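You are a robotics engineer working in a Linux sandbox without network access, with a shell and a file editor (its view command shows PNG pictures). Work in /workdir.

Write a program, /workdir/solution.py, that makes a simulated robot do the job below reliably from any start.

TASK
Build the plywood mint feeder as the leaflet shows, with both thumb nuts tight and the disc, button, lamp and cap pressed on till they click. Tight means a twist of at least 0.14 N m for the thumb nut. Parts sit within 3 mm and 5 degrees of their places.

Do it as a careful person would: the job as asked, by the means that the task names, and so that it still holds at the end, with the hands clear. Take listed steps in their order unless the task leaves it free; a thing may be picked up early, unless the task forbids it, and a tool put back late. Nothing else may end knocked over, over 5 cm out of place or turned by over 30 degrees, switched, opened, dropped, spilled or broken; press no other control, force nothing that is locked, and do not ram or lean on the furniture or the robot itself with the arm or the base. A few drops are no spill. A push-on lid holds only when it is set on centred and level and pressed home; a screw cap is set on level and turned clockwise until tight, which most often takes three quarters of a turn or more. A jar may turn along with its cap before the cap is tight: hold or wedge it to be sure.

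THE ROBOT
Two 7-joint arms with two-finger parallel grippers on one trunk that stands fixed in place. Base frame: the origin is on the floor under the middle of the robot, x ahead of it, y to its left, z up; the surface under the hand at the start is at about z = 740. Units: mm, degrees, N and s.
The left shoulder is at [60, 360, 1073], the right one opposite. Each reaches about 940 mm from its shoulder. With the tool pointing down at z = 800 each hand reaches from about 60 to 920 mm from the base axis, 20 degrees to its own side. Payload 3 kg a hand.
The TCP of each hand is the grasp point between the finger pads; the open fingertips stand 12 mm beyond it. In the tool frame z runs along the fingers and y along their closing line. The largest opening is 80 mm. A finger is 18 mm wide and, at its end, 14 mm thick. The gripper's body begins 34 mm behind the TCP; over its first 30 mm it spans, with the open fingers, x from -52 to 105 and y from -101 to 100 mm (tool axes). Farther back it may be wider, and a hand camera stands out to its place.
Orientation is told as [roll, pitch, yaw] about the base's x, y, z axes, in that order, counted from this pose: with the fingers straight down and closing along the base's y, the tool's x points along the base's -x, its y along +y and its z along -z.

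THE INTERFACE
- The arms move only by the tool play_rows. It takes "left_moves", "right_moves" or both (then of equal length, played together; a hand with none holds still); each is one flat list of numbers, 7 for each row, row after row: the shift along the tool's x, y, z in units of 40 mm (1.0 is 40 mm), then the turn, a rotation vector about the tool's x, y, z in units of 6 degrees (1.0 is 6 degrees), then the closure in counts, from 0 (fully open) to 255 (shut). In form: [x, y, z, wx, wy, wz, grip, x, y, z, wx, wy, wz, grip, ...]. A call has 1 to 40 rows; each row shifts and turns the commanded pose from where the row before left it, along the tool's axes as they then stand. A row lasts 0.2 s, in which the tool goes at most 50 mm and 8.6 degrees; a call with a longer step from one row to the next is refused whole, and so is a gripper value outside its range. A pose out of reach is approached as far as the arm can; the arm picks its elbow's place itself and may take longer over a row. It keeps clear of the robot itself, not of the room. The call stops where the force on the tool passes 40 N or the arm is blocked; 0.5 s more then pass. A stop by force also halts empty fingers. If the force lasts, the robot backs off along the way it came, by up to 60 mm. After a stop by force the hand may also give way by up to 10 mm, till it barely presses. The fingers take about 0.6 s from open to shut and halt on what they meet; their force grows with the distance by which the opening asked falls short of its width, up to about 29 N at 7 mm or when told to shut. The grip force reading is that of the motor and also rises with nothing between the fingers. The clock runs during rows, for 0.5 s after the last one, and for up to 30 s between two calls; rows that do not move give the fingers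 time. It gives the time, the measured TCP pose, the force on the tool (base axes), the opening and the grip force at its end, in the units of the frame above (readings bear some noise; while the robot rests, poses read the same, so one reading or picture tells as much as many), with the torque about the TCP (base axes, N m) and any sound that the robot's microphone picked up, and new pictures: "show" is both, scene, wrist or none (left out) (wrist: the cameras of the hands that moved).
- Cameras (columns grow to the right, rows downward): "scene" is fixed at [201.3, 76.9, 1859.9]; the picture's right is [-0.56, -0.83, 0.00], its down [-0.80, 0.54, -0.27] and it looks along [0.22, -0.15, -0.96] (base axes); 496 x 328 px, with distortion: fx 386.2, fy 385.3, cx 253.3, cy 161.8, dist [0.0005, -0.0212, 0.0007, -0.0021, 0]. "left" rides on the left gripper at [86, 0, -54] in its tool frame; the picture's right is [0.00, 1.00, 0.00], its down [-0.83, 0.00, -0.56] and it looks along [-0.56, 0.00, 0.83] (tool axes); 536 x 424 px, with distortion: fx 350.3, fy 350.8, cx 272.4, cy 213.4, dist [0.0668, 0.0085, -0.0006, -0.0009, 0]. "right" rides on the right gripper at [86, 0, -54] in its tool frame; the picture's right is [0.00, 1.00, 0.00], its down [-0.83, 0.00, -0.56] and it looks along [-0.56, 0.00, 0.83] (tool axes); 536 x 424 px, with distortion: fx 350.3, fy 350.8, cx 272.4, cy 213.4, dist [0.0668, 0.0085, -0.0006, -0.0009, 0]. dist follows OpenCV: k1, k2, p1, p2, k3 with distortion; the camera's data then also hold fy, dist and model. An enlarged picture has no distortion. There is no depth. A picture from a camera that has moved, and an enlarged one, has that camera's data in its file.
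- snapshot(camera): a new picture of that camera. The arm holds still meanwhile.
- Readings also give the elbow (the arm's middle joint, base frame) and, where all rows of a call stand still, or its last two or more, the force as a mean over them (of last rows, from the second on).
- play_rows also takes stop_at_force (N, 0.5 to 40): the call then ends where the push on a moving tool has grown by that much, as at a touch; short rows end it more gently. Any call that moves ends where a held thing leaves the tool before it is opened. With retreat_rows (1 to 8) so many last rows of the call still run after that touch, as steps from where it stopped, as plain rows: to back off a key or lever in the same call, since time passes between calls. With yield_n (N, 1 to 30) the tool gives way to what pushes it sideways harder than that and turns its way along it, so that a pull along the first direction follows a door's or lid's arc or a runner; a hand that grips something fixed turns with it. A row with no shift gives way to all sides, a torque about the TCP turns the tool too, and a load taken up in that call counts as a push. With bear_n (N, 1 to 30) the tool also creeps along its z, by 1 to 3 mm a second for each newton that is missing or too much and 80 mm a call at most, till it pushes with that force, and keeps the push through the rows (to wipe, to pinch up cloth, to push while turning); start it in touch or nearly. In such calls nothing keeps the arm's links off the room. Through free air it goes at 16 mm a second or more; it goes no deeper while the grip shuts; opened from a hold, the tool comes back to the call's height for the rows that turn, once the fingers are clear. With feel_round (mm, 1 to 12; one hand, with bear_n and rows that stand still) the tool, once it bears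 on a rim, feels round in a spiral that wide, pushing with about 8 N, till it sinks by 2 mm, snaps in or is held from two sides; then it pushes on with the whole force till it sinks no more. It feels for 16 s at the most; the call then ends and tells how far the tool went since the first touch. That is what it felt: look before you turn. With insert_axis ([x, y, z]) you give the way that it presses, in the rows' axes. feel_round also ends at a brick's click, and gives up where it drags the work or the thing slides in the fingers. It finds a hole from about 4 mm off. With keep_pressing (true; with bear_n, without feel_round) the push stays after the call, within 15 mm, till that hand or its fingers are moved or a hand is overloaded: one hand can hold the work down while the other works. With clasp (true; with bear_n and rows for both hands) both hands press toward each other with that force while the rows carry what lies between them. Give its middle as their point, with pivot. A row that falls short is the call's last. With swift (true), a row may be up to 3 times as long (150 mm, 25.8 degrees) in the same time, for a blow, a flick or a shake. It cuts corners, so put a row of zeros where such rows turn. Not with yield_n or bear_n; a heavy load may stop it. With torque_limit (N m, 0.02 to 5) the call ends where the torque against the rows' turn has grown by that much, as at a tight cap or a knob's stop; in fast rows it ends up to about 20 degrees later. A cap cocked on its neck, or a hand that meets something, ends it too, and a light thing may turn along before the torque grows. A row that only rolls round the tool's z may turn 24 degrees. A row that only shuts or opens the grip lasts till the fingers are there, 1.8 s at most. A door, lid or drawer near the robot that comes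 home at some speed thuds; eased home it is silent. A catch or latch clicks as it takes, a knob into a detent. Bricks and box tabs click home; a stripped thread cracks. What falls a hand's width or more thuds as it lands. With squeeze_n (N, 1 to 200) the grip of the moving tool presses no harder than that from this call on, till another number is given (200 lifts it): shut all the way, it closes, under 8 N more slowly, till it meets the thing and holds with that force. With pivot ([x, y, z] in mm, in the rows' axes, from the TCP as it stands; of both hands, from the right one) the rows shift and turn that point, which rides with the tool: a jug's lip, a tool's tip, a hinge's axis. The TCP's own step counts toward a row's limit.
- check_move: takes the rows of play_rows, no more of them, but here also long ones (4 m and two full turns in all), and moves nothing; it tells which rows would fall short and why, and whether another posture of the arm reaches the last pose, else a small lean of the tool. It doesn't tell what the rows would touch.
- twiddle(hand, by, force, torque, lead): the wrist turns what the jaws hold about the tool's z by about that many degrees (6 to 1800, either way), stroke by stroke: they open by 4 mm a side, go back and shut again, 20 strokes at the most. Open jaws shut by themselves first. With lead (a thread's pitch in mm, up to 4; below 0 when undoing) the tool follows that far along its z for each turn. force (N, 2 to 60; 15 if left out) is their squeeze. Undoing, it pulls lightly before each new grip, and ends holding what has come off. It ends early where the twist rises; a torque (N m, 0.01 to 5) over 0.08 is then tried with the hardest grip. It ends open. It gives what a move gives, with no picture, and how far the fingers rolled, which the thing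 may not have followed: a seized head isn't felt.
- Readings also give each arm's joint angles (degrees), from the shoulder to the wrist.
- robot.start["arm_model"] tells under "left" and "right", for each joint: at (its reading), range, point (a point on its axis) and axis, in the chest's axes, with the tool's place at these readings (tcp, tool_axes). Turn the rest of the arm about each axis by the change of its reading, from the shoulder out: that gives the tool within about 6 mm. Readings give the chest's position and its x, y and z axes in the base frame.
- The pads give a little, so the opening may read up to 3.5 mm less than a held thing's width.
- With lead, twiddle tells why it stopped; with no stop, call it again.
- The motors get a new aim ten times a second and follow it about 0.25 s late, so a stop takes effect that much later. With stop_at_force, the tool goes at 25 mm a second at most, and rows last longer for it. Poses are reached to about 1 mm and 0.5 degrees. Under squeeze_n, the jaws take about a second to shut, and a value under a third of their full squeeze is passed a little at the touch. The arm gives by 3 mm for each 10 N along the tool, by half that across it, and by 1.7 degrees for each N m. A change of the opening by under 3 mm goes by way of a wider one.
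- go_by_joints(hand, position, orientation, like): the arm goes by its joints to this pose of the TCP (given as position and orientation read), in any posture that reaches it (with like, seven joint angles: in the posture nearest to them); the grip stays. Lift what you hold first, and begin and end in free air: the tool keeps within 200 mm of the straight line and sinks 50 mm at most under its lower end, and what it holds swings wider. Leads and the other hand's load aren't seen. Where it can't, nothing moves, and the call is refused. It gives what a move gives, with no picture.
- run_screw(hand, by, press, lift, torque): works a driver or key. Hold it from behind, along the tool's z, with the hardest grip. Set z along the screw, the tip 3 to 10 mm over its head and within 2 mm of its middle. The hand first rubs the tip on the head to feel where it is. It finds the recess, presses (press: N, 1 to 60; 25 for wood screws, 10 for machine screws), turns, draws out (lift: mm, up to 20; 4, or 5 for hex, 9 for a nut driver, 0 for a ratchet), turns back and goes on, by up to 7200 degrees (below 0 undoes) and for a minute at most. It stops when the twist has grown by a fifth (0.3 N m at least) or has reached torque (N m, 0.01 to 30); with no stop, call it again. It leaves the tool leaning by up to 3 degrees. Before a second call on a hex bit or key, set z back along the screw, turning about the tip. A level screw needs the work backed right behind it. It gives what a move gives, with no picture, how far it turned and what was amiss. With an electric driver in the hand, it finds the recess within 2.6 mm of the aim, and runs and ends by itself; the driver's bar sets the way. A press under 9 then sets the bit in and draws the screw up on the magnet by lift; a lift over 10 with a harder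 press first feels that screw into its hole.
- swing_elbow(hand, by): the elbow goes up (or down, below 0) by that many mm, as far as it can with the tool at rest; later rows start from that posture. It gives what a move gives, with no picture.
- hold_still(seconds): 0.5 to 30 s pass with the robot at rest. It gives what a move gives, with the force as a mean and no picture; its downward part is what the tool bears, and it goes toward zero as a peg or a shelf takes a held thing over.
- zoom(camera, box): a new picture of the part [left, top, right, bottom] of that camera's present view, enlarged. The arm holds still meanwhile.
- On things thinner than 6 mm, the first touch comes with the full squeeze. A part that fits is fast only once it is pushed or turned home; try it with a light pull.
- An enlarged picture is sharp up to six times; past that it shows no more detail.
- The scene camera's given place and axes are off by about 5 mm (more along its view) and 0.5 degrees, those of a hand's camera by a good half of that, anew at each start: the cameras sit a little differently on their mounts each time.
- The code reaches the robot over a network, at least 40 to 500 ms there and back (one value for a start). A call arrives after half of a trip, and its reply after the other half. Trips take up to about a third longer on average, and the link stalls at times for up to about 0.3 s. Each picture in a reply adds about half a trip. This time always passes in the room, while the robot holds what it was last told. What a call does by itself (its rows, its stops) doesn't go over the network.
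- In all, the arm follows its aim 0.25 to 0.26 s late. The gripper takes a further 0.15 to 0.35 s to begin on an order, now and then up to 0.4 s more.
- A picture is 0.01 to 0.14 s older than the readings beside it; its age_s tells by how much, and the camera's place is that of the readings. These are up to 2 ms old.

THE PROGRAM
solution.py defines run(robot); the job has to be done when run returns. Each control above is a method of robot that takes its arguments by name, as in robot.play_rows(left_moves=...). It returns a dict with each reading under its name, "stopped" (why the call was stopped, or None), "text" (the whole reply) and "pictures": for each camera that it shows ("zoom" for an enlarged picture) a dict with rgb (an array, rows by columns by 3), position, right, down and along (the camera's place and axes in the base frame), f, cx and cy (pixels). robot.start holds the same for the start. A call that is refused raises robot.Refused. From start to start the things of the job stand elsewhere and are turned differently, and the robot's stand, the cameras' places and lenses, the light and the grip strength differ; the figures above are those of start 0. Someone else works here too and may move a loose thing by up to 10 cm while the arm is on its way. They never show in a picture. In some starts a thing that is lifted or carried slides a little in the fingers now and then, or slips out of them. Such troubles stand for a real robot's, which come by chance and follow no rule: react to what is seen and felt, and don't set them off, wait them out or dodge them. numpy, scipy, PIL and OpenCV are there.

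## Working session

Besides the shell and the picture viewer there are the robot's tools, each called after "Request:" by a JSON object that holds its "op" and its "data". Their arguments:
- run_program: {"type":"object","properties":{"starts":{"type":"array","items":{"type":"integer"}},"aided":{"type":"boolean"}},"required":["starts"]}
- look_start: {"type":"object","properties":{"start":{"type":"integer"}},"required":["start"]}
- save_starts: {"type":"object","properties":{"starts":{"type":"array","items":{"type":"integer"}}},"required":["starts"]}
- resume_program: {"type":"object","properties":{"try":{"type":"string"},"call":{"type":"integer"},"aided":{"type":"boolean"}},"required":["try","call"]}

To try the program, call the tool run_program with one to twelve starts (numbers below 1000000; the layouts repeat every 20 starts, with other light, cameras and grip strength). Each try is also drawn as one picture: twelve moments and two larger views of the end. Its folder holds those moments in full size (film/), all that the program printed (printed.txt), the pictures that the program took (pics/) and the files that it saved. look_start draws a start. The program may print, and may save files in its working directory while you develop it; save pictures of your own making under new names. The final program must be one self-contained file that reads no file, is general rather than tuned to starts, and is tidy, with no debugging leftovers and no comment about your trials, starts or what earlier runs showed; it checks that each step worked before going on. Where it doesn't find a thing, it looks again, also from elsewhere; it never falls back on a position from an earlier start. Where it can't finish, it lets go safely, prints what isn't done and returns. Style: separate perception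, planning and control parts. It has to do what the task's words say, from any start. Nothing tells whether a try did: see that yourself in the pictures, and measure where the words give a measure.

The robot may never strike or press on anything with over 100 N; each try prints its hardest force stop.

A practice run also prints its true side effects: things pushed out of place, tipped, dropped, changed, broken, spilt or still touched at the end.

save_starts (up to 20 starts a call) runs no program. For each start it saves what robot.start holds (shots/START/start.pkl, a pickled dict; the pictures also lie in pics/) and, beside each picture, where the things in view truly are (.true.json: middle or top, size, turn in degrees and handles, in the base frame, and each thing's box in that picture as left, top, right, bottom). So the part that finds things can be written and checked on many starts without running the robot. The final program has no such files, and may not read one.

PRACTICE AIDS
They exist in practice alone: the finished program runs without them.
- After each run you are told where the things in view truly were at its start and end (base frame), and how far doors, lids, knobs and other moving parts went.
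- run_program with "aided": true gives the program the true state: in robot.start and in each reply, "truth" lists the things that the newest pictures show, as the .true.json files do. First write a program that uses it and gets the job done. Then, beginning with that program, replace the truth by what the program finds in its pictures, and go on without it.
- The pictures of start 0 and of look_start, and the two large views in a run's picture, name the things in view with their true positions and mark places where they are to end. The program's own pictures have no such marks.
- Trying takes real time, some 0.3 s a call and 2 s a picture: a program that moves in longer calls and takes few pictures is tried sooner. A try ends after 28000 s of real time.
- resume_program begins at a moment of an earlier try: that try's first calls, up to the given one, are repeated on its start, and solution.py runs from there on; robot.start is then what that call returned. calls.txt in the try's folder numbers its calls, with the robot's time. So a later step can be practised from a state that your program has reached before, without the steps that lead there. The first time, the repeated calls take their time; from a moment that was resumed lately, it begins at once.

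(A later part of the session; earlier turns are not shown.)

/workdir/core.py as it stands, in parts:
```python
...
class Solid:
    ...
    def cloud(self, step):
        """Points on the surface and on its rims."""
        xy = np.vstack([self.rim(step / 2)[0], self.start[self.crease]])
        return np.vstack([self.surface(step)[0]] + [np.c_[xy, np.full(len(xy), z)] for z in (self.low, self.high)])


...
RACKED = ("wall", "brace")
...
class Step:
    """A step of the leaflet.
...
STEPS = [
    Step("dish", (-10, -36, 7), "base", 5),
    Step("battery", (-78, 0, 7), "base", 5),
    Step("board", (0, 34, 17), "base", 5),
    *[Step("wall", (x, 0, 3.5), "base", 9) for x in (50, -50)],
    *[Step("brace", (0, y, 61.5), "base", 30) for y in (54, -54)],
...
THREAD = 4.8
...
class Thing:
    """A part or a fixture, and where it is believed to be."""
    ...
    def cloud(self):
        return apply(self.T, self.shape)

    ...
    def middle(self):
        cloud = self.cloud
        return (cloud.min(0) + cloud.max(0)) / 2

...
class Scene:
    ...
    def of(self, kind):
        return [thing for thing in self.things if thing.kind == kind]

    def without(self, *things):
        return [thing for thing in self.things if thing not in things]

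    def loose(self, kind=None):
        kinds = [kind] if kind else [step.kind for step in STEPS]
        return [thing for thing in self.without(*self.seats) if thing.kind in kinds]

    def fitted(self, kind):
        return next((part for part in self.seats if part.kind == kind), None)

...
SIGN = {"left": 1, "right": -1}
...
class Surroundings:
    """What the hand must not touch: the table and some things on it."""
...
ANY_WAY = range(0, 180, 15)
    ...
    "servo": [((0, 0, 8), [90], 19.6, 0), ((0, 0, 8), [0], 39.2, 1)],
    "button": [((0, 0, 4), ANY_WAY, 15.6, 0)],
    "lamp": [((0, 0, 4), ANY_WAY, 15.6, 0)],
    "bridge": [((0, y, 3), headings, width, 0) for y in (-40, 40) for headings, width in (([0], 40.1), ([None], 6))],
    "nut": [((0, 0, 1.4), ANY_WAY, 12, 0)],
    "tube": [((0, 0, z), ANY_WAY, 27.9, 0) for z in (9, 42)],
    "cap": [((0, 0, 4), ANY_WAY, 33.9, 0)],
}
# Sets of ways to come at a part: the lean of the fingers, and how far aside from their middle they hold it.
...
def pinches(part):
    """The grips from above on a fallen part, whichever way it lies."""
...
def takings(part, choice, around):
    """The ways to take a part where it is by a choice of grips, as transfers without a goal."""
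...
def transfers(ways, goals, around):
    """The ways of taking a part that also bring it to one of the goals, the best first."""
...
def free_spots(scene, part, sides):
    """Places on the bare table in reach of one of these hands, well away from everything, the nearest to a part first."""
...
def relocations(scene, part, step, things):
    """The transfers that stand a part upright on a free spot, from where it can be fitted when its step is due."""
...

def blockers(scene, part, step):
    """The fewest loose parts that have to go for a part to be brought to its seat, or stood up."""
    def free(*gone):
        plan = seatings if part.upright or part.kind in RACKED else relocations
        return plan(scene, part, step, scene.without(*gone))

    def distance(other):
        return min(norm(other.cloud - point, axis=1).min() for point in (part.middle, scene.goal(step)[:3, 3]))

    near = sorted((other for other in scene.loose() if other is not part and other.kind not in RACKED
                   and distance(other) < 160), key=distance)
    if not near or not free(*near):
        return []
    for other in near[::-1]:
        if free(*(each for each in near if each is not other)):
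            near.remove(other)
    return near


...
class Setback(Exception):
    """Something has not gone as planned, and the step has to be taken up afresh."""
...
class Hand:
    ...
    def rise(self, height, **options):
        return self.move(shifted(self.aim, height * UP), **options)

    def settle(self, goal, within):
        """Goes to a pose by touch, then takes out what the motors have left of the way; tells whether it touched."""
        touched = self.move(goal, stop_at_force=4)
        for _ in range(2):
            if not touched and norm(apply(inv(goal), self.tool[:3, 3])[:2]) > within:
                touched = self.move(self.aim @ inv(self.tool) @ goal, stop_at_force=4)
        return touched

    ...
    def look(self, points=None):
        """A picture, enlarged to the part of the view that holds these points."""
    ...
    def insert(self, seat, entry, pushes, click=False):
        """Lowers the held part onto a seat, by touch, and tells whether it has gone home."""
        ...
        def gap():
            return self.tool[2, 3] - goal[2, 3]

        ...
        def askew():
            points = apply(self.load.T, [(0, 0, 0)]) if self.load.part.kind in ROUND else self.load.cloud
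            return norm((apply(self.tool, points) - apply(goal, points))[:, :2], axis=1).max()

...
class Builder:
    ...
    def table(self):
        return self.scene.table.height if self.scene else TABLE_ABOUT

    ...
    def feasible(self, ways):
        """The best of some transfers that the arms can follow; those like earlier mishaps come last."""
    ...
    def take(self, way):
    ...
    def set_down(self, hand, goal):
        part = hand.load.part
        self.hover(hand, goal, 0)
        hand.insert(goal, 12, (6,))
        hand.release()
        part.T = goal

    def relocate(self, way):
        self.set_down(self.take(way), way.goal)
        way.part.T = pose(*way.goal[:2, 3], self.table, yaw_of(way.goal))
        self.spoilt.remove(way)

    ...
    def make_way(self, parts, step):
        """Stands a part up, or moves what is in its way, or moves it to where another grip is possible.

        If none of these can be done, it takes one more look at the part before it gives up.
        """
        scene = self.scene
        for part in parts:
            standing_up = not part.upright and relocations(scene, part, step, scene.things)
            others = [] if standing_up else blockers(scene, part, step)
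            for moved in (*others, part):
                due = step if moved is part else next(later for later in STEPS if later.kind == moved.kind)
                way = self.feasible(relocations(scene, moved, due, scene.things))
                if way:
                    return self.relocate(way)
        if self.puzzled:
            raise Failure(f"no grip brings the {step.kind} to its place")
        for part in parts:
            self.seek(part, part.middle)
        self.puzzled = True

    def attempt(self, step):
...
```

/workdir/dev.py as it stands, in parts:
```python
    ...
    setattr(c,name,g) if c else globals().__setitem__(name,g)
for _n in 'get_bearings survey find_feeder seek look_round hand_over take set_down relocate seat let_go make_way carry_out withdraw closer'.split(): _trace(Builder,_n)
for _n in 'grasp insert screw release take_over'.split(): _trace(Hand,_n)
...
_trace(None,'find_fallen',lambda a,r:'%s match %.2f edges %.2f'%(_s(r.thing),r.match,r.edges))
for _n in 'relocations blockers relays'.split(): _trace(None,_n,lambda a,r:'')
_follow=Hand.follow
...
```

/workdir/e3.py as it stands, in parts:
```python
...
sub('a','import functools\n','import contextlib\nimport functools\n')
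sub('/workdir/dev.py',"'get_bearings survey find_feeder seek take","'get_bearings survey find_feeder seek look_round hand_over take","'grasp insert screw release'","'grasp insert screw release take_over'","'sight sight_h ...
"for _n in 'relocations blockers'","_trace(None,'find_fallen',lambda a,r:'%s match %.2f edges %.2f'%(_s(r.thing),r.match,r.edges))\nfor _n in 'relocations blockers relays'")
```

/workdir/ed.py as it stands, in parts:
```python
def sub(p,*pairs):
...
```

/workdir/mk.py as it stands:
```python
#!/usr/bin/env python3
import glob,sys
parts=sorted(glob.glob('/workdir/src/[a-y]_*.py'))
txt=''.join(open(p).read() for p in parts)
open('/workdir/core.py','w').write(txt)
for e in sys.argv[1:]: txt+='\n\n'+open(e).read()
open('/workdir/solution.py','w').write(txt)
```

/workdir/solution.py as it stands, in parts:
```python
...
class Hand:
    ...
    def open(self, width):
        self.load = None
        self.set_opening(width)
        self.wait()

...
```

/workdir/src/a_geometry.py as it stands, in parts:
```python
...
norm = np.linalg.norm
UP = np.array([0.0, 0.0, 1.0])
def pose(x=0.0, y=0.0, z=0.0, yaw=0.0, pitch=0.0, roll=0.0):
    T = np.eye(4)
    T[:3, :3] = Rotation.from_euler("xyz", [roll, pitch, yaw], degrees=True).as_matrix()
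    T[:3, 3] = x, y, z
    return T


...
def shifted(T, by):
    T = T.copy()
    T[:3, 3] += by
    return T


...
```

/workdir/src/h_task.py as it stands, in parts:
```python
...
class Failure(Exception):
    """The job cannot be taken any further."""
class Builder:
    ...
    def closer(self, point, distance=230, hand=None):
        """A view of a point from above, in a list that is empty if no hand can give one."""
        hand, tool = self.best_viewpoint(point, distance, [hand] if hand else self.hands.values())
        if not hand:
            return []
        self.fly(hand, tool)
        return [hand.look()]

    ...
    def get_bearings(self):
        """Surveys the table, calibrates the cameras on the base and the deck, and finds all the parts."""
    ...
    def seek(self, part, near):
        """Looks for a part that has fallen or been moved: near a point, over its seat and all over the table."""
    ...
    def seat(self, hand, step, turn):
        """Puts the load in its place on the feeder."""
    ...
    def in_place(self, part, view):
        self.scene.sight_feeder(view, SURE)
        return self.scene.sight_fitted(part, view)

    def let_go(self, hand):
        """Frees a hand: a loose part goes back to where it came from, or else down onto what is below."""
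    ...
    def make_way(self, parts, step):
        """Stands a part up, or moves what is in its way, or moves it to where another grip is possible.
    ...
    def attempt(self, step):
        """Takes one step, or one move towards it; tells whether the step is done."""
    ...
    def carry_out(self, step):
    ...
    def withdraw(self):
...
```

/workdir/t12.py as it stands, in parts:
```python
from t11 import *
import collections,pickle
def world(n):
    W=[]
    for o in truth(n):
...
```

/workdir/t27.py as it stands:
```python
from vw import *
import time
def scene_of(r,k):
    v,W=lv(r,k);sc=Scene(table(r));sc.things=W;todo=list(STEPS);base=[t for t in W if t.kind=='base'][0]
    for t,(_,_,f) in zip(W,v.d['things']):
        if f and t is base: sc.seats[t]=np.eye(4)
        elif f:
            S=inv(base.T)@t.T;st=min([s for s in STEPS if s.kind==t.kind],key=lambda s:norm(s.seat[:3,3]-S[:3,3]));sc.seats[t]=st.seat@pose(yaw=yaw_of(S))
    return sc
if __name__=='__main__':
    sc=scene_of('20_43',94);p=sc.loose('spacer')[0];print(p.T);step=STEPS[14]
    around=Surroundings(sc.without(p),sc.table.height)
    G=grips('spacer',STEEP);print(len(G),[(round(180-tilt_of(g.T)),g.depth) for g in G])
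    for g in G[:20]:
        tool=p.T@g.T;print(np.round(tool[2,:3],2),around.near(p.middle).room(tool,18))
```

```bash
cd /workdir; cat > e6.py <<'E'
from ed import sub
sub('b','''    The part has its seat on the base and is located by its mate.  It goes in by the depth called entry,
    is pushed with the given forces if it has to be, and ends at rest, with a click or screwed down.
    """

    def __init__(self, kind, seat, mate, entry, end="rest", pushes=(8, 12)):
        self.kind, self.seat, self.mate = kind, pose(*seat), mate
        self.entry, self.end, self.pushes = entry, end, pushes
''','''    The part has its seat on the base and is located by its mate.  It goes in by the depth called entry, on the
    way perhaps past a ledge, is pushed with the given forces if it has to be, and ends at rest, with a click or
    screwed down.
    """

    def __init__(self, kind, seat, mate, entry, end="rest", pushes=(8, 12), ledge=None):
        self.kind, self.seat, self.mate = kind, pose(*seat), mate
        self.entry, self.end, self.pushes, self.ledge = entry, end, pushes, ledge
''','''Step("brace", (0, y, 61.5), "base", 30)''','''Step("brace", (0, y, 61.5), "base", 30, pushes=(6, 8), ledge=15)''')
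sub('e','''        """The next step of the leaflet."""
        return STEPS[len(self.seats) - 1]
''','''        """The first step of the leaflet whose seat is empty, or None once the feeder is built."""
        return next(iter(self.steps_left()), None)

    def steps_left(self):
        return [step for step in STEPS if all(norm((T - step.seat)[:3, 3]) > 0.1 for T in self.seats.values())]
''')
sub('f','''    "lamp": [((0, 0, 4), ANY_WAY, 15.6, 0)],
''','''    "lamp": [((0, 0, 4), ANY_WAY, 15.6, 0)],
    "spacer": [((0, 0, 1.5), ANY_WAY, 12.9, 0)],
''')
sub('g','''    def insert(self, seat, entry, pushes, click=False):''','''    def insert(self, seat, entry, pushes, click=False, ledge=None):''',
'''        mouth = shifted(goal, (entry + 2.5) * UP)
        for _ in range(3):
            if not self.settle(mouth, 0.5):
                self.rise(-gap() - 3, step=2, stop_at_force=4)
            if not (entry - 1.2 < gap() < entry + 3 and askew() > 0.5):
                break
''','''        def peck(level, aside=0.0):
            if not self.settle(shifted(goal, (level + 2.5) * UP + aside * seat[:3, 0]), 0.5):
                self.rise(-gap() - 3, step=2, stop_at_force=4)

        for _ in range(3):
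            peck(entry)
            if not (entry - 1.2 < gap() < entry + 3 and askew() > 0.5):
                break
        for aside in (0, 0.7, -0.7, 1.4, -1.4):
            if ledge and abs(gap() - ledge) < 3:
                peck(ledge + 0.5, aside)
''')
sub('h','''            goal = shifted(scene.goal(step, turn), THREAD * UP * (step.end == "screw"))
            if hand.insert(goal, step.entry - THREAD * (step.end == "screw"), step.pushes, step.end == "click"):
                return
            hand.rise(step.entry + 5, stop_at_force=12)
        raise Setback(f"the {step.kind} does not go home")
''','''            thread = THREAD * (step.end == "screw")
            goal = shifted(scene.goal(step, turn), thread * UP)
            if hand.insert(goal, step.entry - thread, step.pushes, step.end == "click", step.ledge):
                return
            hand.rise(step.entry + 5, stop_at_force=12)
            if step.kind == "brace" and not scene.fitted("brace"):
                self.check_walls(hand)
        raise Setback(f"the {step.kind} does not go home")

    def check_walls(self, hand):
        """Takes up a wall afresh that a brace has drawn out of the base."""
        view = hand.look()
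        for wall in self.scene.of("wall"):
            if not self.in_place(wall, view):
                self.let_go(hand)
                self.confirm(wall, hand)
                raise Setback("the walls had to be looked at")

    def confirm(self, part, hand):
        """Takes a closer look at a part that has been fitted, and looks for it if it is not in its place."""
        if not any(self.in_place(part, view) for view in self.closer(part.middle, 200, hand)):
            del self.scene.seats[part]
            self.seek(part, part.middle)
            raise Setback(f"the {part.kind} does not show in its place")
''',
('''        if not self.in_place(part, hand.look()) and not any(''','''        self.spoilt.clear()'''),
'''        if not self.in_place(part, hand.look()):
            if step.end == "rest":
                self.confirm(part, hand)
            elif not any(self.in_place(part, view) for view in self.closer(part.middle, 200, hand)):
                print(f"The {part.kind} went home by sound and touch, but does not show clearly in its place.")
''',
('''    def attempt(self, step):''','''        scene = self.scene'''),'''    def attempt(self, step):
        """Takes one step, or one move towards it."""
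''','''            self.make_way(parts, step)
        return way is not None
''','''            self.make_way(parts, step)
''',
('''    def carry_out(self, step):''','''    def withdraw(self):'''),'''    def build(self):
        """Goes on with the step that is due till none is left."""
        attempts, troubled = collections.Counter(), False
        while step := self.scene.due:
            attempts[step] += 1
            if attempts[step] > 12:
                raise Failure(f"the {step.kind} could not be fitted")
            try:
                for hand in self.hands.values() if troubled else ():
                    self.let_go(hand)
                troubled = False
                self.attempt(self.scene.due)
            except Setback as setback:
                print(f"Taking up the {step.kind} again: {setback}.")
                troubled = True

''',
('''    left = list(STEPS)''',None),'''    try:
        builder.get_bearings()
        builder.build()
        flaws = " and ".join(builder.flaws)
        print(f"The feeder is put together, but {flaws}." if flaws else "The feeder is built.")
    except (Failure, Setback, robot.Refused) as trouble:
        left = builder.scene.steps_left() if builder.scene else STEPS
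        print(f"Stopped: {trouble}.  Not done: {', '.join(step.kind for step in left)}.")
    builder.withdraw()
''')
E
cat ed.py; python3 e6.py; head -24 src/a_geometry.py; sed -n '/def seat/,/def let_go/p' src/h_task.py
```

```text
def sub(p,*pairs):
    p='/workdir/src/'+{'a':'a_geometry','b':'b_models','c':'c_perception','d':'d_search','e':'e_scene','f':'f_planning','g':'g_control','h':'h_task'}[p]+'.py' if len(p)==1 else p
    s=open(p).read()
    for a,b in zip(pairs[::2],pairs[1::2]):
        if isinstance(a,tuple):
            assert s.count(a[0])==1,(p,a,s.count(a[0]));i=s.index(a[0]);j=s.index(a[1],i) if a[1] else len(s);s=s[:i]+b+s[j:]
        else: assert s.count(a)==1,(p,a,s.count(a));s=s.replace(a,b)
    open(p,'w').write(s)
"""Builds the plywood mint feeder of the leaflet with a two-armed robot.

The file has five parts: geometry, models of the parts, perception, planning and control,
followed by the steps of the leaflet.  Units are mm, degrees and N.  A pose is a 4 x 4 matrix.
"""
import contextlib
import functools
import itertools

import cv2
import numpy as np
from scipy.optimize import least_squares
from scipy.spatial import ConvexHull, cKDTree
from scipy.spatial.transform import Rotation

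# ======================================================================================
# Geometry
# ======================================================================================

inv = np.linalg.inv
norm = np.linalg.norm
UP = np.array([0.0, 0.0, 1.0])


    def seat(self, hand, step, turn):
        """Puts the load in its place on the feeder."""
        scene = self.scene
        for attempt in range(4):
            self.hover(hand, scene.goal(step, turn), step.entry, attempt > 0)
            if not scene.sight_feeder(hand.look(), SURE):
                self.find_feeder(hand)
                self.hover(hand, scene.goal(step, turn), step.entry)
                scene.sight_feeder(hand.look(), PLAUSIBLE)
            thread = THREAD * (step.end == "screw")
            goal = shifted(scene.goal(step, turn), thread * UP)
            if hand.insert(goal, step.entry - thread, step.pushes, step.end == "click", step.ledge):
                return
            hand.rise(step.entry + 5, stop_at_force=12)
            if step.kind == "brace" and not scene.fitted("brace"):
                self.check_walls(hand)
        raise Setback(f"the {step.kind} does not go home")

    def check_walls(self, hand):
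        """Takes up a wall afresh that a brace has drawn out of the base."""
        view = hand.look()
        for wall in self.scene.of("wall"):
            if not self.in_place(wall, view):
                self.let_go(hand)
                self.confirm(wall, hand)
                raise Setback("the walls had to be looked at")

    def confirm(self, part, hand):
        """Takes a closer look at a part that has been fitted, and looks for it if it is not in its place."""
        if not any(self.in_place(part, view) for view in self.closer(part.middle, 200, hand)):
            del self.scene.seats[part]
            self.seek(part, part.middle)
            raise Setback(f"the {part.kind} does not show in its place")

    def assemble(self, way, step):
        scene, part = self.scene, way.part
        turn = yaw_of(inv(scene.goal(step)) @ way.goal)
        hand = self.take(way)
        self.seat(hand, step, turn)
        part.T = scene.goal(step, turn)
        scene.seats[part] = step.seat @ pose(yaw=turn)
        if step.end == "screw" and not hand.screw(part.T):
            self.flaws.append("a thumb nut has not come tight")
        hand.release()
        if not self.in_place(part, hand.look()):
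            if step.end == "rest":
                self.confirm(part, hand)
            elif not any(self.in_place(part, view) for view in self.closer(part.middle, 200, hand)):
                print(f"The {part.kind} went home by sound and touch, but does not show clearly in its place.")
        self.spoilt.clear()
        scene.forget_bumps()

    def in_place(self, part, view):
        self.scene.sight_feeder(view, SURE)
        return self.scene.sight_fitted(part, view)

    def let_go(self, hand):
```

```bash
cd /workdir; cat > e7.py <<'E'
from ed import sub
sub('a','import contextlib\n','import collections\nimport contextlib\n',
'''The file has five parts: geometry, models of the parts, perception, planning and control,
followed by the steps of the leaflet.  Units are mm, degrees and N.  A pose is a 4 x 4 matrix.''',
'''The file holds, in this order: geometry, models of the parts, perception, planning, control, and the job, which
ties them together.  Units are mm, degrees and N.  A pose is a 4 x 4 matrix.''')
sub('/workdir/dev.py','make_way carry_out withdraw','make_way attempt withdraw check_walls confirm')
E
python3 e7.py; grep -h "< screw\|! screw" runs/02*/log.txt | sed 's/^ *//' | sort | uniq -c; cat runs/02[4-6]*/printed.txt | grep -v "^calls" | sed -E 's/[0-9]+/N/g' | sort | uniq -c | sort -rn | head -50
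```

```text
      1 < screw False
     53 < screw True
     18 The feeder is built.
      6 Taking up the board again: the fingers do not get to the board.
      4 Taking up the lamp again: the lamp does not lie as it was first seen.
      3 Taking up the dish again: the dish does not lie as it was first seen.
      3 Taking up the brace again: the brace does not lie as it was first seen.
      2 Taking up the wall again: the wall has left the left hand.
      2 Taking up the nut again: the nut has left the right hand.
      2 Taking up the brace again: the brace has left the left hand.
      2 Taking up the battery again: the battery does not lie as it was first seen.
      2 Stopped: no grip brings the spacer to its place.  Not done: spacer, bridge, nut, nut, tube, cap.
      1 Taking up the spacer again: the spacer has left the right hand.
      1 Taking up the spacer again: the spacer does not lie as it was first seen.
      1 Taking up the spacer again: the fingers do not close on the spacer as they should.
      1 Taking up the plate again: the plate does not show in its place.
      1 Taking up the nut again: the nut does not lie as it was first seen.
      1 Taking up the lamp again: the fingers do not close on the lamp as they should.
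      1 Taking up the dish again: the nut is not where it was.
      1 Taking up the disc again: the fingers do not close on the disc as they should.
      1 Taking up the disc again: the disc does not lie as it was first seen.
      1 Taking up the brace again: the brace has left the right hand.
      1 Taking up the board again: the board has left the left hand.
      1 Taking up the board again: stopped in row N (right hand): the force on the tool passed its limit at N N (the readings are from after the stop); the commanded pose is now the measured one.
      1 Stopped: the wall is not to be found.  Not done: wall, brace, brace, plate, servo, deck, button, lamp, disc, spacer, spacer, bridge, nut, nut, tube, cap.
      1 Stopped: the plate is not to be found.  Not done: plate, servo, deck, button, lamp, disc, spacer, spacer, bridge, nut, nut, tube, cap.
      1 Stopped: the board could not be fitted.  Not done: board, wall, wall, brace, brace, plate, servo, deck, button, lamp, disc, spacer, spacer, bridge, nut, nut, tube, cap.
      1 Stopped: no grip brings the board to its place.  Not done: board, wall, wall, brace, brace, plate, servo, deck, button, lamp, disc, spacer, spacer, bridge, nut, nut, tube, cap.
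```

```bash
cd /workdir; python3 mk.py dev.py; cat > t49.py <<'E'
from t27 import *
sc=scene_of('26_85',93);p=sc.loose('spacer')[0];step=sc.due
rng=np.random.default_rng(1)
for k,(x,y,yaw) in enumerate([(621.9,-163.4,71.4),(645.6,-169.6,-107.7)]+[(rng.uniform(600,700),rng.uniform(-350,-170),rng.uniform(0,360)) for _ in range(6)]+[(rng.uniform(250,350),rng.uniform(-350,350),rng.uniform(0,360)) for _ in range(6)]):
    p.T=pose(x,y,746.45,yaw,0,90);t=time.time();w=relocations(sc,p,step,sc.things)
    print(round(x),round(y),round(yaw),len(w),w and (w[0].side,round(w[0].cost,1),bool(w[0].before),w[0].grip.depth,w[0].before and w[0].before.grip.depth),round(time.time()-t,1))
E
python3 t49.py
```

```text
622 -163 71 18 ('left', np.float64(8.8), True, 8.5, 8.5) 2.6
646 -170 -108 0 [] 4.0
651 -179 52 0 [] 0.2
695 -294 152 16 ('left', np.float64(8.8), True, 8.5, 8.5) 1.7
683 -276 198 22 ('left', np.float64(8.8), True, 8.5, 8.5) 2.1
603 -214 194 0 [] 0.2
633 -208 109 18 ('left', np.float64(8.8), True, 8.5, 8.5) 2.1
645 -326 145 16 ('left', np.float64(8.8), True, 8.5, 8.5) 1.7
270 -166 270 12 ('left', np.float64(11.3), True, 8.5, 10.2) 2.2
278 -10 353 6 ('right', np.float64(11.5), False, 8.5, None) 0.4
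346 157 195 0 [] 1.2
278 -238 349 8 ('left', np.float64(13.2), True, 8.5, 10.2) 2.0
302 -269 224 8 ('left', np.float64(15.4), False, 8.5, None) 0.3
328 79 330 0 [] 0.2
```

```bash
cd /workdir; cat > e8.py <<'E'
from ed import sub
sub('f','''    "button": [((0, 0, 4), ANY_WAY, 15.6, 0)],
    "lamp": [((0, 0, 4), ANY_WAY, 15.6, 0)],
    "spacer": [((0, 0, 1.5), ANY_WAY, 12.9, 0)],
''','''    "button": [((0, 0, 4), ANY_WAY, 15.6, 0), ((0, 0, 15.6), [None], 31.2, 6)],
    "lamp": [((0, 0, 4), ANY_WAY, 15.6, 0), ((0, 0, 16), [None], 32, 6)],
    "spacer": [((0, 0, 1.5), ANY_WAY, 12.9, 0), ((0, 0, 12.5), [None], 25, 6)],
''','''    "nut": [((0, 0, 1.4), ANY_WAY, 12, 0)],
''','''    "nut": [((0, 0, 1.4), ANY_WAY, 12, 0), ((0, 0, 7), [None], 14, 6)],
''','''    "cap": [((0, 0, 4), ANY_WAY, 33.9, 0)],
''','''    "cap": [((0, 0, 4), ANY_WAY, 33.9, 0), ((0, 0, 6), [None], 11.9, 6)],
''','''def blockers(scene, part, step):
    """The fewest loose parts that have to go for a part to be brought to its seat, or stood up."""
    def free(*gone):
        plan = seatings if part.upright or part.kind in RACKED else relocations
        return plan(scene, part, step, scene.without(*gone))
''','''def next_moves(scene, part, step, things):
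    """The transfers that bring a part to its seat, or that stand it up if it needs that first."""
    return (seatings if part.upright or part.kind in RACKED else relocations)(scene, part, step, things)


def shiftings(scene, part, step):
    """The transfers that lay a fallen part down as it is, but on a free spot from where it can be taken further."""
    others = scene.without(part)
    around = Surroundings(others, scene.table.height)
    ways = sorted(takings(part, pinches(part), around), key=lambda way: way.cost)[:30]
    rest = shifted(part.T, -np.r_[part.middle[:2], part.cloud[:, 2].min()])
    for spot, yaw in itertools.product(free_spots(scene, part, SIGN)[:4] if ways else (), range(0, 360, 90)):
        goal = pose(*spot, yaw) @ rest
        found = transfers(ways, [goal], around)
        if found and next_moves(scene, Thing(part.kind, goal), step, others):
            return found
    return []


def blockers(scene, part, step):
    """The fewest loose parts that have to go for a part to be brought to its seat, or stood up."""
    def free(*gone):
        return next_moves(scene, part, step, scene.without(*gone))
''')
sub('h','''                if way:
                    return self.relocate(way)
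        if self.puzzled:''','''                if way:
                    return self.relocate(way)
            way = not part.upright and self.feasible(shiftings(scene, part, step))
            if way:
                self.set_down(self.take(way), way.goal)
                return self.seek(part, part.middle)
        if self.puzzled:''')
sub('/workdir/dev.py',"'relocations blockers relays'","'relocations blockers shiftings'")
E
python3 e8.py; python3 mk.py dev.py; cat > t49.py <<'E'
from t27 import *
sc=scene_of('26_85',93);p=sc.loose('spacer')[0];step=sc.due
for k,(x,y,yaw) in enumerate([(621.9,-163.4,71.4),(645.6,-169.6,-107.7),(651,-179,52),(603,-214,194),(346,157,195),(328,79,330)]):
    p.T=pose(x,y,746.45,yaw,0,90);t=time.time();w=relocations(sc,p,step,sc.things);s=shiftings(sc,p,step)
    print(round(x),round(y),round(yaw),len(w),len(s),s and (s[0].side,round(s[0].cost,1),s[0].grip.width,s[0].grip.depth,np.round(s[0].goal[:3,3])),round(time.time()-t,1),[(o.kind,round(cKDTree(o.cloud).query(p.cloud)[0].min())) for o in sc.without(p) if cKDTree(o.cloud).query(p.cloud)[0].min()<40])
E
python3 t49.py
```

```text
622 -163 71 18 10 ('right', np.float64(26.7), 12.9, 10.2, array([ 648., -216.,  746.])) 5.2 []
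646 -170 -108 0 1 ('right', np.float64(27.8), 12.9, 10.2, array([ 664., -208.,  746.])) 7.6 []
651 -179 52 0 1 ('right', np.float64(32.9), 25, 10.2, array([ 680., -302.,  746.])) 3.8 []
603 -214 194 0 4 ('right', np.float64(30.9), 25, 8.5, array([ 663., -232.,  746.])) 5.8 [('holder', 18)]
346 157 195 0 1 ('left', np.float64(36.4), 25, 10.2, array([603., 338., 746.])) 4.0 [('base', 34), ('wall rack', 25), ('bridge', 28)]
328 79 330 0 0 [] 0.3 [('bridge', 3), ('plate riser', 0)]
```

```bash
cd /workdir; cp -r src bak/src_027; python3 mk.py dev.py; python3 -c "import ast;ast.parse(open('solution.py').read())"
```

```text
(no output)
```

Request:
{"op": "run_program", "data": {"starts": [111,105,117,109,101,114,112,113,104,115], "aided": true}}

```text
start 111: the program ran to its end; ended at 933 s after 414 calls; force stops 0; side effects: none; picture: runs/027_start111/film.png
truly, at the start (base frame, mm): feeder base middle [428.0, -91.0, 751.0], turned -96.0 degrees; side wall middle [320.0, 125.0, 790.0], turned -90.0 degrees; cross brace middle [288.0, 255.0, 758.0], turned -90.0 degrees; side wall middle [320.0, 75.0, 790.0], turned -90.0 degrees; cross brace middle [332.0, 255.0, 758.0], turned -90.0 degrees; servo plate middle [410.0, 255.0, 759.0], turned -90.0 degrees; controller board middle [440.0, 101.0, 756.0], turned -90.0 degrees; block battery middle [562.0, 256.0, 749.0], turned 44.0 degrees; catch dish middle [565.0, -10.0, 750.0], turned 166.0 degrees; hopper bridge middle [282.0, -90.0, 759.0], turned 0.0 degrees; feeder deck middle [335.0, -340.0, 785.0], turned -90.0 degrees; servo middle [258.0, -207.0, 766.0], turned -176.0 degrees; spacer middle [220.0, -247.0, 752.0], turned -74.0 degrees; spacer middle [690.0, -416.0, 752.0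], turned -79.0 degrees; hopper tube middle [558.0, -145.0, 782.0], turned 22.0 degrees; start button middle [563.0, -524.0, 756.0], turned -98.0 degrees
truly, at the end (base frame, mm): feeder base middle [428.0, -91.0, 751.0], turned -96.0 degrees; side wall middle [433.0, -41.0, 791.0], turned 84.0 degrees; cross brace middle [374.0, -86.0, 817.0], turned -96.0 degrees; side wall middle [422.0, -141.0, 791.0], turned -96.0 degrees; cross brace middle [481.0, -97.0, 817.0], turned -96.0 degrees; controller board middle [462.0, -94.0, 763.0], turned -96.0 degrees; block battery middle [436.0, -14.0, 756.0], turned -96.0 degrees; catch dish middle [393.0, -77.0, 757.0], turned -152.0 degrees; hopper bridge middle [425.0, -117.0, 866.0], turned 84.0 degrees; feeder deck middle [428.0, -91.0, 855.0], turned -96.0 degrees; spacer middle [482.0, -123.0, 850.0], turned 34.0 degrees; spacer middle [368.0, -111.0, 850.0], turned -139.0 degrees; hopper tube middle [425.0, -117.0, 887.0], turned -5.0 degrees; start button middle [398.0, -162.0, 836.0], turned -147.0 degrees; pilot lamp middle [442.0, -166.0, 836.0], turned -97.0 degrees; thumb nut middle [368.0, -111.0, 876.0], turned 58.0 degrees
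Taking up the lamp again: the lamp does not lie as it was first seen.
Taking up the lamp again: the lamp does not lie as it was first seen.
The feeder is built.
calls 414 clock 933 real 1535 cpu 61

start 105: the program ran to its end; ended at 1032 s after 447 calls; force stops 0; side effects: none; picture: runs/027_start105/film.png
truly, at the start (base frame, mm): feeder base middle [463.0, 76.0, 751.0], turned -90.0 degrees; side wall middle [370.0, 275.0, 790.0], turned -90.0 degrees; cross brace middle [338.0, 405.0, 758.0], turned -90.0 degrees; side wall middle [370.0, 225.0, 790.0], turned -90.0 degrees; cross brace middle [382.0, 405.0, 758.0], turned -90.0 degrees; servo plate middle [460.0, 405.0, 759.0], turned -90.0 degrees; controller board middle [492.0, 252.0, 756.0], turned -90.0 degrees; block battery middle [567.0, 389.0, 749.0], turned -128.0 degrees; catch dish middle [685.0, 373.0, 750.0], turned 81.0 degrees; hopper bridge middle [332.0, 60.0, 759.0], turned 0.0 degrees; feeder deck middle [385.0, -190.0, 785.0], turned -90.0 degrees; servo middle [721.0, -346.0, 766.0], turned -133.0 degrees; spacer middle [686.0, -210.0, 752.0], turned -43.0 degrees; spacer middle [583.0, -210.0, 752.0], turned -119.0 degrees; hopper tube middle [593.0, 71.0, 782.0], turned -75.0 degrees; start button middle [402.0, -70.0, 756.0], turned -77.0 degrees
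truly, at the end (base frame, mm): feeder base middle [463.0, 76.0, 751.0], turned -90.0 degrees; side wall middle [463.0, 126.0, 791.0], turned -90.0 degrees; side wall middle [463.0, 26.0, 791.0], turned 90.0 degrees; catch dish middle [428.0, 86.0, 757.0], turned -22.0 degrees; hopper bridge middle [463.0, 50.0, 866.0], turned -90.0 degrees; feeder deck middle [463.0, 76.0, 855.0], turned -90.0 degrees; hopper tube middle [463.0, 50.0, 887.0], turned 56.0 degrees; start button middle [441.0, 3.0, 836.0], turned -145.0 degrees; pilot lamp middle [485.0, 3.0, 836.0], turned 135.0 degrees; thumb nut middle [406.0, 50.0, 876.0], turned -7.0 degrees; thumb nut middle [520.0, 50.0, 876.0], turned -177.0 degrees; pocket disc middle [463.0, 87.0, 848.0], turned -89.0 degrees; hopper cap middle [463.0, 50.0, 928.0], turned -103.0 degrees
Taking up the lamp again: the lamp does not lie as it was first seen.
The feeder is built.
calls 447 clock 1032 real 1613 cpu 68

start 117: the program ran to its end; ended at 967 s after 466 calls; force stops 0; side effects: none; picture: runs/027_start117/film.png
truly, at the start (base frame, mm): feeder base middle [558.0, 123.0, 751.0], turned -84.0 degrees; side wall middle [470.0, 325.0, 790.0], turned -90.0 degrees; cross brace middle [438.0, 455.0, 758.0], turned -90.0 degrees; side wall middle [470.0, 275.0, 790.0], turned -90.0 degrees; cross brace middle [482.0, 455.0, 758.0], turned -90.0 degrees; servo plate middle [560.0, 455.0, 759.0], turned -90.0 degrees; controller board middle [768.0, 476.0, 746.0], turned 117.0 degrees; block battery middle [656.0, 444.0, 749.0], turned -92.0 degrees; catch dish middle [725.0, 181.0, 750.0], turned -92.0 degrees; hopper bridge middle [432.0, 110.0, 759.0], turned 0.0 degrees; feeder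 deck middle [485.0, -140.0, 785.0], turned -90.0 degrees; servo middle [635.0, -90.0, 769.0], turned -90.0 degrees; spacer middle [720.0, 2.0, 752.0], turned 140.0 degrees; spacer middle [747.0, -221.0, 752.0], turned -54.0 degrees; hopper tube middle [679.0, 93.0, 782.0], turned -81.0 degrees; start button middle [686.0, 43.0, 756.0], turned 81.0 degrees
truly, at the end (base frame, mm): feeder base middle [558.0, 122.0, 751.0], turned -84.0 degrees; side wall middle [563.0, 73.0, 791.0], turned -85.0 degrees; cross brace middle [504.0, 117.0, 817.0], turned 96.0 degrees; side wall middle [553.0, 172.0, 791.0], turned 96.0 degrees; cross brace middle [611.0, 128.0, 817.0], turned 95.0 degrees; controller board middle [592.0, 127.0, 763.0], turned -84.0 degrees; block battery middle [551.0, 201.0, 756.0], turned -84.0 degrees; catch dish middle [521.0, 129.0, 757.0], turned 107.0 degrees; hopper bridge middle [560.0, 97.0, 866.0], turned -85.0 degrees; feeder deck middle [558.0, 123.0, 855.0], turned -85.0 degrees; spacer middle [617.0, 102.0, 850.0], turned 106.0 degrees; spacer middle [504.0, 92.0, 850.0], turned -75.0 degrees; hopper tube middle [560.0, 96.0, 887.0], turned 73.0 degrees; start button middle [543.0, 48.0, 836.0], turned -7.0 degrees; pilot lamp middle [586.0, 52.0, 836.0], turned 81.0 degrees; thumb nut middle [617.0, 102.0, 876.0], turned 2.0 degrees
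The feeder is built.
calls 466 clock 966 real 1594 cpu 66

start 109: the program ran to its end; ended at 1240 s after 563 calls; force stops 0; side effects: none; picture: runs/027_start109/film.png
truly, at the start (base frame, mm): feeder base middle [529.0, 27.0, 751.0], turned -94.0 degrees; side wall middle [420.0, 225.0, 790.0], turned -90.0 degrees; cross brace middle [388.0, 355.0, 758.0], turned -90.0 degrees; side wall middle [420.0, 175.0, 790.0], turned -90.0 degrees; cross brace middle [432.0, 355.0, 758.0], turned -90.0 degrees; servo plate middle [510.0, 355.0, 759.0], turned -90.0 degrees; controller board middle [536.0, 196.0, 756.0], turned -87.0 degrees; block battery middle [710.0, 367.0, 749.0], turned -75.0 degrees; catch dish middle [673.0, 78.0, 750.0], turned -87.0 degrees; hopper bridge middle [382.0, 10.0, 759.0], turned 0.0 degrees; feeder deck middle [435.0, -240.0, 785.0], turned -90.0 degrees; servo middle [553.0, -411.0, 750.0], turned 173.0 degrees; spacer middle [538.0, -157.0, 752.0], turned 45.0 degrees; spacer middle [425.0, -11.0, 752.0], turned 91.0 degrees; hopper tube middle [649.0, -87.0, 782.0], turned 15.0 degrees; start button middle [384.0, -100.0, 756.0], turned 31.0 degrees
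truly, at the end (base frame, mm): feeder base middle [529.0, 27.0, 751.0], turned -94.0 degrees; side wall middle [525.0, -22.0, 791.0], turned 85.0 degrees; cross brace middle [475.0, 32.0, 817.0], turned -95.0 degrees; side wall middle [533.0, 77.0, 791.0], turned -95.0 degrees; block battery middle [536.0, 105.0, 756.0], turned -94.0 degrees; catch dish middle [495.0, 40.0, 757.0], turned -63.0 degrees; hopper bridge middle [527.0, 2.0, 866.0], turned -95.0 degrees; feeder deck middle [529.0, 27.0, 855.0], turned -95.0 degrees; spacer middle [471.0, 7.0, 850.0], turned 98.0 degrees; hopper tube middle [527.0, 1.0, 887.0], turned -110.0 degrees; start button middle [501.0, -43.0, 836.0], turned -155.0 degrees; pilot lamp middle [545.0, -47.0, 836.0], turned -155.0 degrees; thumb nut middle [584.0, -3.0, 876.0], turned 81.0 degrees; thumb nut middle [470.0, 6.0, 876.0], turned -169.0 degrees; pocket disc middle [531.0, 37.0, 848.0], turned -95.0 degrees; hopper cap middle [527.0, 1.0, 928.0], turned -166.0 degrees
Taking up the dish again: the spacer has left the right hand.
Taking up the wall again: the wall has left the left hand.
Taking up the lamp again: the lamp does not lie as it was first seen.
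Taking up the lamp again: the lamp does not lie as it was first seen.
Taking up the spacer again: the spacer has left the right hand.
Taking up the spacer again: the left arm does not reach its goal.
Taking up the nut again: the nut has left the right hand.
Taking up the nut again: the nut has left the right hand.
The feeder is built.
calls 563 clock 1240 real 1893 cpu 88

start 101: the program ran to its end; ended at 973 s after 487 calls; force stops 0; side effects: none; picture: runs/027_start101/film.png
truly, at the start (base frame, mm): feeder base middle [520.0, 10.0, 751.0], turned -90.0 degrees; side wall middle [420.0, 225.0, 790.0], turned -90.0 degrees; cross brace middle [388.0, 355.0, 758.0], turned -90.0 degrees; side wall middle [420.0, 175.0, 790.0], turned -90.0 degrees; cross brace middle [432.0, 355.0, 758.0], turned -90.0 degrees; servo plate middle [510.0, 355.0, 759.0], turned -90.0 degrees; controller board middle [537.0, 206.0, 756.0], turned -92.0 degrees; block battery middle [641.0, 352.0, 749.0], turned -59.0 degrees; catch dish middle [658.0, 62.0, 750.0], turned -171.0 degrees; hopper bridge middle [382.0, 10.0, 759.0], turned 0.0 degrees; feeder deck middle [435.0, -240.0, 785.0], turned -90.0 degrees; servo middle [564.0, -413.0, 750.0], turned 28.0 degrees; spacer middle [479.0, -398.0, 752.0], turned 164.0 degrees; hopper tube middle [677.0, -113.0, 782.0], turned -51.0 degrees; start button middle [370.0, -111.0, 769.0], turned -49.0 degrees; pilot lamp middle [662.0, -28.0, 756.0], turned -89.0 degrees
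truly, at the end (base frame, mm): feeder base middle [521.0, 10.0, 751.0], turned -90.0 degrees; side wall middle [521.0, 60.0, 791.0], turned 90.0 degrees; side wall middle [521.0, -40.0, 791.0], turned -90.0 degrees; catch dish middle [484.0, 20.0, 757.0], turned 124.0 degrees; hopper bridge middle [520.0, -16.0, 866.0], turned 90.0 degrees; feeder deck middle [521.0, 10.0, 855.0], turned -90.0 degrees; hopper tube middle [520.0, -17.0, 887.0], turned -90.0 degrees; start button middle [499.0, -63.0, 836.0], turned 50.0 degrees; pilot lamp middle [543.0, -63.0, 836.0], turned 167.0 degrees; thumb nut middle [578.0, -16.0, 876.0], turned -48.0 degrees; thumb nut middle [464.0, -16.0, 876.0], turned 105.0 degrees; pocket disc middle [521.0, 20.0, 848.0], turned -89.0 degrees; hopper cap middle [520.0, -17.0, 928.0], turned -128.0 degrees
The feeder is built.
calls 487 clock 973 real 1655 cpu 67

start 114: the program ran to its end; ended at 1301 s after 596 calls; force stops 1, the hardest at 40 N; side effects: none; picture: runs/027_start114/film.png
truly, at the start (base frame, mm): feeder base middle [654.0, 56.0, 751.0], turned -148.0 degrees; side wall middle [520.0, 275.0, 790.0], turned -90.0 degrees; cross brace middle [488.0, 405.0, 758.0], turned -90.0 degrees; side wall middle [520.0, 225.0, 790.0], turned -90.0 degrees; cross brace middle [532.0, 405.0, 758.0], turned -90.0 degrees; servo plate middle [610.0, 405.0, 759.0], turned -90.0 degrees; controller board middle [640.0, 251.0, 756.0], turned -90.0 degrees; block battery middle [673.0, 493.0, 749.0], turned 118.0 degrees; catch dish middle [834.0, 383.0, 750.0], turned -143.0 degrees; hopper bridge middle [482.0, 60.0, 759.0], turned 0.0 degrees; feeder deck middle [535.0, -190.0, 785.0], turned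 -90.0 degrees; servo middle [541.0, -332.0, 766.0], turned -176.0 degrees; spacer middle [498.0, -41.0, 752.0], turned 129.0 degrees; spacer middle [590.0, -310.0, 752.0], turned 88.0 degrees; hopper tube middle [680.0, 352.0, 782.0], turned -176.0 degrees; start button middle [651.0, -390.0, 756.0], turned -135.0 degrees
truly, at the end (base frame, mm): feeder base middle [654.0, 56.0, 751.0], turned -148.0 degrees; side wall middle [611.0, 29.0, 791.0], turned -148.0 degrees; side wall middle [696.0, 83.0, 791.0], turned -148.0 degrees; controller board middle [672.0, 28.0, 763.0], turned -148.0 degrees; hopper bridge middle [631.0, 42.0, 866.0], turned -148.0 degrees; feeder deck middle [654.0, 56.0, 855.0], turned -148.0 degrees; hopper tube middle [631.0, 43.0, 887.0], turned -44.0 degrees; start button middle [580.0, 36.0, 836.0], turned -163.0 degrees; pilot lamp middle [603.0, -1.0, 836.0], turned -154.0 degrees; thumb nut middle [662.0, -6.0, 876.0], turned 36.0 degrees; thumb nut middle [601.0, 91.0, 876.0], turned 51.0 degrees; pocket disc middle [662.0, 62.0, 848.0], turned -147.0 degrees; hopper cap middle [631.0, 43.0, 928.0], turned 75.0 degrees
Taking up the board again: the board has left the left hand.
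Taking up the brace again: the brace has left the left hand.
Taking up the cap again: stopped in row 1 (right hand): the force on the tool passed its limit at 40 N (the readings are from after the stop); the commanded pose is now the measured one.
The feeder is built.
calls 596 clock 1300 real 2023 cpu 84

start 112: the program ran to its end; ended at 1325 s after 555 calls; force stops 0; side effects: none; picture: runs/027_start112/film.png
truly, at the start (base frame, mm): feeder base middle [418.0, -30.0, 751.0], turned -89.0 degrees; side wall middle [320.0, 175.0, 790.0], turned -90.0 degrees; cross brace middle [288.0, 305.0, 758.0], turned -90.0 degrees; side wall middle [320.0, 125.0, 790.0], turned -90.0 degrees; cross brace middle [332.0, 305.0, 758.0], turned -90.0 degrees; servo plate middle [410.0, 305.0, 759.0], turned -90.0 degrees; controller board middle [435.0, 152.0, 756.0], turned -90.0 degrees; block battery middle [365.0, 423.0, 749.0], turned -78.0 degrees; catch dish middle [578.0, -26.0, 750.0], turned -21.0 degrees; hopper bridge middle [282.0, -40.0, 759.0], turned 0.0 degrees; feeder deck middle [335.0, -290.0, 785.0], turned -90.0 degrees; servo middle [485.0, -240.0, 769.0], turned -90.0 degrees; spacer middle [450.0, -433.0, 752.0], turned -102.0 degrees; spacer middle [460.0, -517.0, 752.0], turned 9.0 degrees; hopper tube middle [580.0, -269.0, 782.0], turned -70.0 degrees; start button middle [552.0, -205.0, 756.0], turned -27.0 degrees
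truly, at the end (base frame, mm): feeder base middle [416.0, -31.0, 751.0], turned -89.0 degrees; side wall middle [416.0, 20.0, 791.0], turned 91.0 degrees; side wall middle [417.0, -80.0, 791.0], turned 91.0 degrees; catch dish middle [380.0, -21.0, 757.0], turned 39.0 degrees; hopper bridge middle [417.0, -57.0, 866.0], turned -89.0 degrees; feeder deck middle [417.0, -30.0, 855.0], turned -89.0 degrees; hopper tube middle [417.0, -57.0, 887.0], turned 142.0 degrees; start button middle [396.0, -104.0, 836.0], turned -13.0 degrees; pilot lamp middle [440.0, -103.0, 836.0], turned -83.0 degrees; thumb nut middle [474.0, -56.0, 876.0], turned -10.0 degrees; thumb nut middle [360.0, -57.0, 876.0], turned 156.0 degrees; pocket disc middle [416.0, -21.0, 848.0], turned -88.0 degrees; hopper cap middle [417.0, -57.0, 928.0], turned 83.0 degrees
Taking up the servo again: the servo does not go home.
Taking up the servo again: the servo does not lie as it was first seen.
Taking up the servo again: the servo does not go home.
The feeder is built.
calls 555 clock 1325 real 2198 cpu 74

start 113: the program ran to its end; ended at 1042 s after 532 calls; force stops 0; side effects: none; picture: runs/027_start113/film.png
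truly, at the start (base frame, mm): feeder base middle [529.0, -88.0, 751.0], turned -89.0 degrees; side wall middle [420.0, 125.0, 790.0], turned -90.0 degrees; cross brace middle [388.0, 255.0, 758.0], turned -90.0 degrees; side wall middle [420.0, 75.0, 790.0], turned -90.0 degrees; cross brace middle [432.0, 255.0, 758.0], turned -90.0 degrees; servo plate middle [510.0, 255.0, 759.0], turned -90.0 degrees; controller board middle [535.0, 109.0, 756.0], turned -94.0 degrees; block battery middle [579.0, 231.0, 749.0], turned 6.0 degrees; catch dish middle [665.0, -40.0, 750.0], turned -16.0 degrees; hopper bridge middle [382.0, -90.0, 759.0], turned 0.0 degrees; feeder deck middle [435.0, -340.0, 785.0], turned -90.0 degrees; servo middle [684.0, -323.0, 766.0], turned 173.0 degrees; spacer middle [802.0, -405.0, 752.0], turned 137.0 degrees; spacer middle [547.0, -520.0, 752.0], turned 103.0 degrees; hopper tube middle [357.0, 25.0, 782.0], turned 36.0 degrees; start button middle [716.0, -386.0, 756.0], turned 69.0 degrees
truly, at the end (base frame, mm): feeder base middle [530.0, -88.0, 751.0], turned -89.0 degrees; side wall middle [529.0, -37.0, 791.0], turned -89.0 degrees; side wall middle [530.0, -137.0, 791.0], turned -89.0 degrees; hopper bridge middle [530.0, -114.0, 866.0], turned 90.0 degrees; feeder deck middle [530.0, -87.0, 855.0], turned -90.0 degrees; hopper tube middle [529.0, -114.0, 887.0], turned 4.0 degrees; start button middle [508.0, -161.0, 836.0], turned -171.0 degrees; pilot lamp middle [552.0, -160.0, 836.0], turned 152.0 degrees; thumb nut middle [473.0, -114.0, 876.0], turned -77.0 degrees; thumb nut middle [587.0, -113.0, 876.0], turned 2.0 degrees; pocket disc middle [530.0, -77.0, 848.0], turned -90.0 degrees; hopper cap middle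 [529.0, -114.0, 928.0], turned -12.0 degrees
The feeder is built.
calls 532 clock 1042 real 1797 cpu 67

start 104: the program ran to its end; ended at 965 s after 470 calls; force stops 0; side effects: none; picture: runs/027_start104/film.png
truly, at the start (base frame, mm): feeder base middle [420.0, -40.0, 751.0], turned -90.0 degrees; side wall middle [320.0, 175.0, 790.0], turned -90.0 degrees; cross brace middle [288.0, 305.0, 758.0], turned -90.0 degrees; side wall middle [320.0, 125.0, 790.0], turned -90.0 degrees; cross brace middle [332.0, 305.0, 758.0], turned -90.0 degrees; servo plate middle [410.0, 305.0, 759.0], turned -90.0 degrees; controller board middle [441.0, 147.0, 756.0], turned -93.0 degrees; block battery middle [562.0, 33.0, 749.0], turned -162.0 degrees; catch dish middle [276.0, -159.0, 750.0], turned 4.0 degrees; hopper bridge middle [282.0, -40.0, 759.0], turned 0.0 degrees; feeder deck middle [335.0, -290.0, 785.0], turned -90.0 degrees; servo middle [358.0, -473.0, 766.0], turned 21.0 degrees; spacer middle [476.0, -371.0, 757.0], turned 163.0 degrees; spacer middle [435.0, -452.0, 752.0], turned 45.0 degrees; hopper tube middle [541.0, -33.0, 782.0], turned 158.0 degrees; start button middle [563.0, -259.0, 756.0], turned 97.0 degrees
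truly, at the end (base frame, mm): feeder base middle [421.0, -40.0, 751.0], turned -90.0 degrees; side wall middle [421.0, 10.0, 791.0], turned -90.0 degrees; side wall middle [421.0, -90.0, 791.0], turned -90.0 degrees; catch dish middle [385.0, -29.0, 757.0], turned -64.0 degrees; hopper bridge middle [421.0, -66.0, 866.0], turned -90.0 degrees; feeder deck middle [421.0, -40.0, 855.0], turned -90.0 degrees; hopper tube middle [421.0, -66.0, 887.0], turned 52.0 degrees; start button middle [399.0, -113.0, 836.0], turned 7.0 degrees; pilot lamp middle [443.0, -113.0, 836.0], turned -144.0 degrees; thumb nut middle [364.0, -66.0, 876.0], turned -132.0 degrees; thumb nut middle [478.0, -66.0, 876.0], turned 97.0 degrees; pocket disc middle [421.0, -30.0, 848.0], turned -90.0 degrees; hopper cap middle [421.0, -66.0, 928.0], turned -146.0 degrees
The feeder is built.
calls 470 clock 965 real 1583 cpu 62

start 115: the program ran to its end; ended at 1172 s after 465 calls; force stops 0; side effects: none; picture: runs/027_start115/film.png
truly, at the start (base frame, mm): feeder base middle [475.0, 64.0, 751.0], turned -91.0 degrees; side wall middle [370.0, 275.0, 790.0], turned -90.0 degrees; cross brace middle [338.0, 405.0, 758.0], turned -90.0 degrees; side wall middle [370.0, 225.0, 790.0], turned -90.0 degrees; cross brace middle [382.0, 405.0, 758.0], turned -90.0 degrees; servo plate middle [460.0, 405.0, 759.0], turned -90.0 degrees; controller board middle [490.0, 251.0, 756.0], turned -90.0 degrees; block battery middle [592.0, 443.0, 749.0], turned -120.0 degrees; catch dish middle [564.0, 362.0, 750.0], turned 180.0 degrees; hopper bridge middle [332.0, 60.0, 759.0], turned 0.0 degrees; feeder deck middle [385.0, -190.0, 785.0], turned -90.0 degrees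; servo middle [624.0, -58.0, 766.0], turned 91.0 degrees; spacer middle [291.0, -33.0, 752.0], turned -160.0 degrees; spacer middle [580.0, -37.0, 752.0], turned 102.0 degrees; hopper tube middle [349.0, -60.0, 782.0], turned 171.0 degrees; start button middle [533.0, -273.0, 761.0], turned -80.0 degrees
truly, at the end (base frame, mm): feeder base middle [475.0, 64.0, 751.0], turned -91.0 degrees; side wall middle [476.0, 114.0, 791.0], turned -92.0 degrees; side wall middle [473.0, 14.0, 791.0], turned -92.0 degrees; block battery middle [476.0, 141.0, 756.0], turned -92.0 degrees; hopper bridge middle [473.0, 37.0, 866.0], turned 88.0 degrees; feeder deck middle [474.0, 63.0, 855.0], turned -92.0 degrees; spacer middle [417.0, 38.0, 850.0], turned -147.0 degrees; hopper tube middle [472.0, 37.0, 887.0], turned 109.0 degrees; start button middle [450.0, -9.0, 836.0], turned -13.0 degrees; pilot lamp middle [494.0, -10.0, 836.0], turned -102.0 degrees; thumb nut middle [416.0, 39.0, 876.0], turned 107.0 degrees; thumb nut middle [530.0, 36.0, 876.0], turned 172.0 degrees; pocket disc middle [474.0, 74.0, 848.0], turned -91.0 degrees; hopper cap middle [472.0, 37.0, 928.0], turned 127.0 degrees
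The feeder is built.
calls 465 clock 1171 real 1721 cpu 66
```

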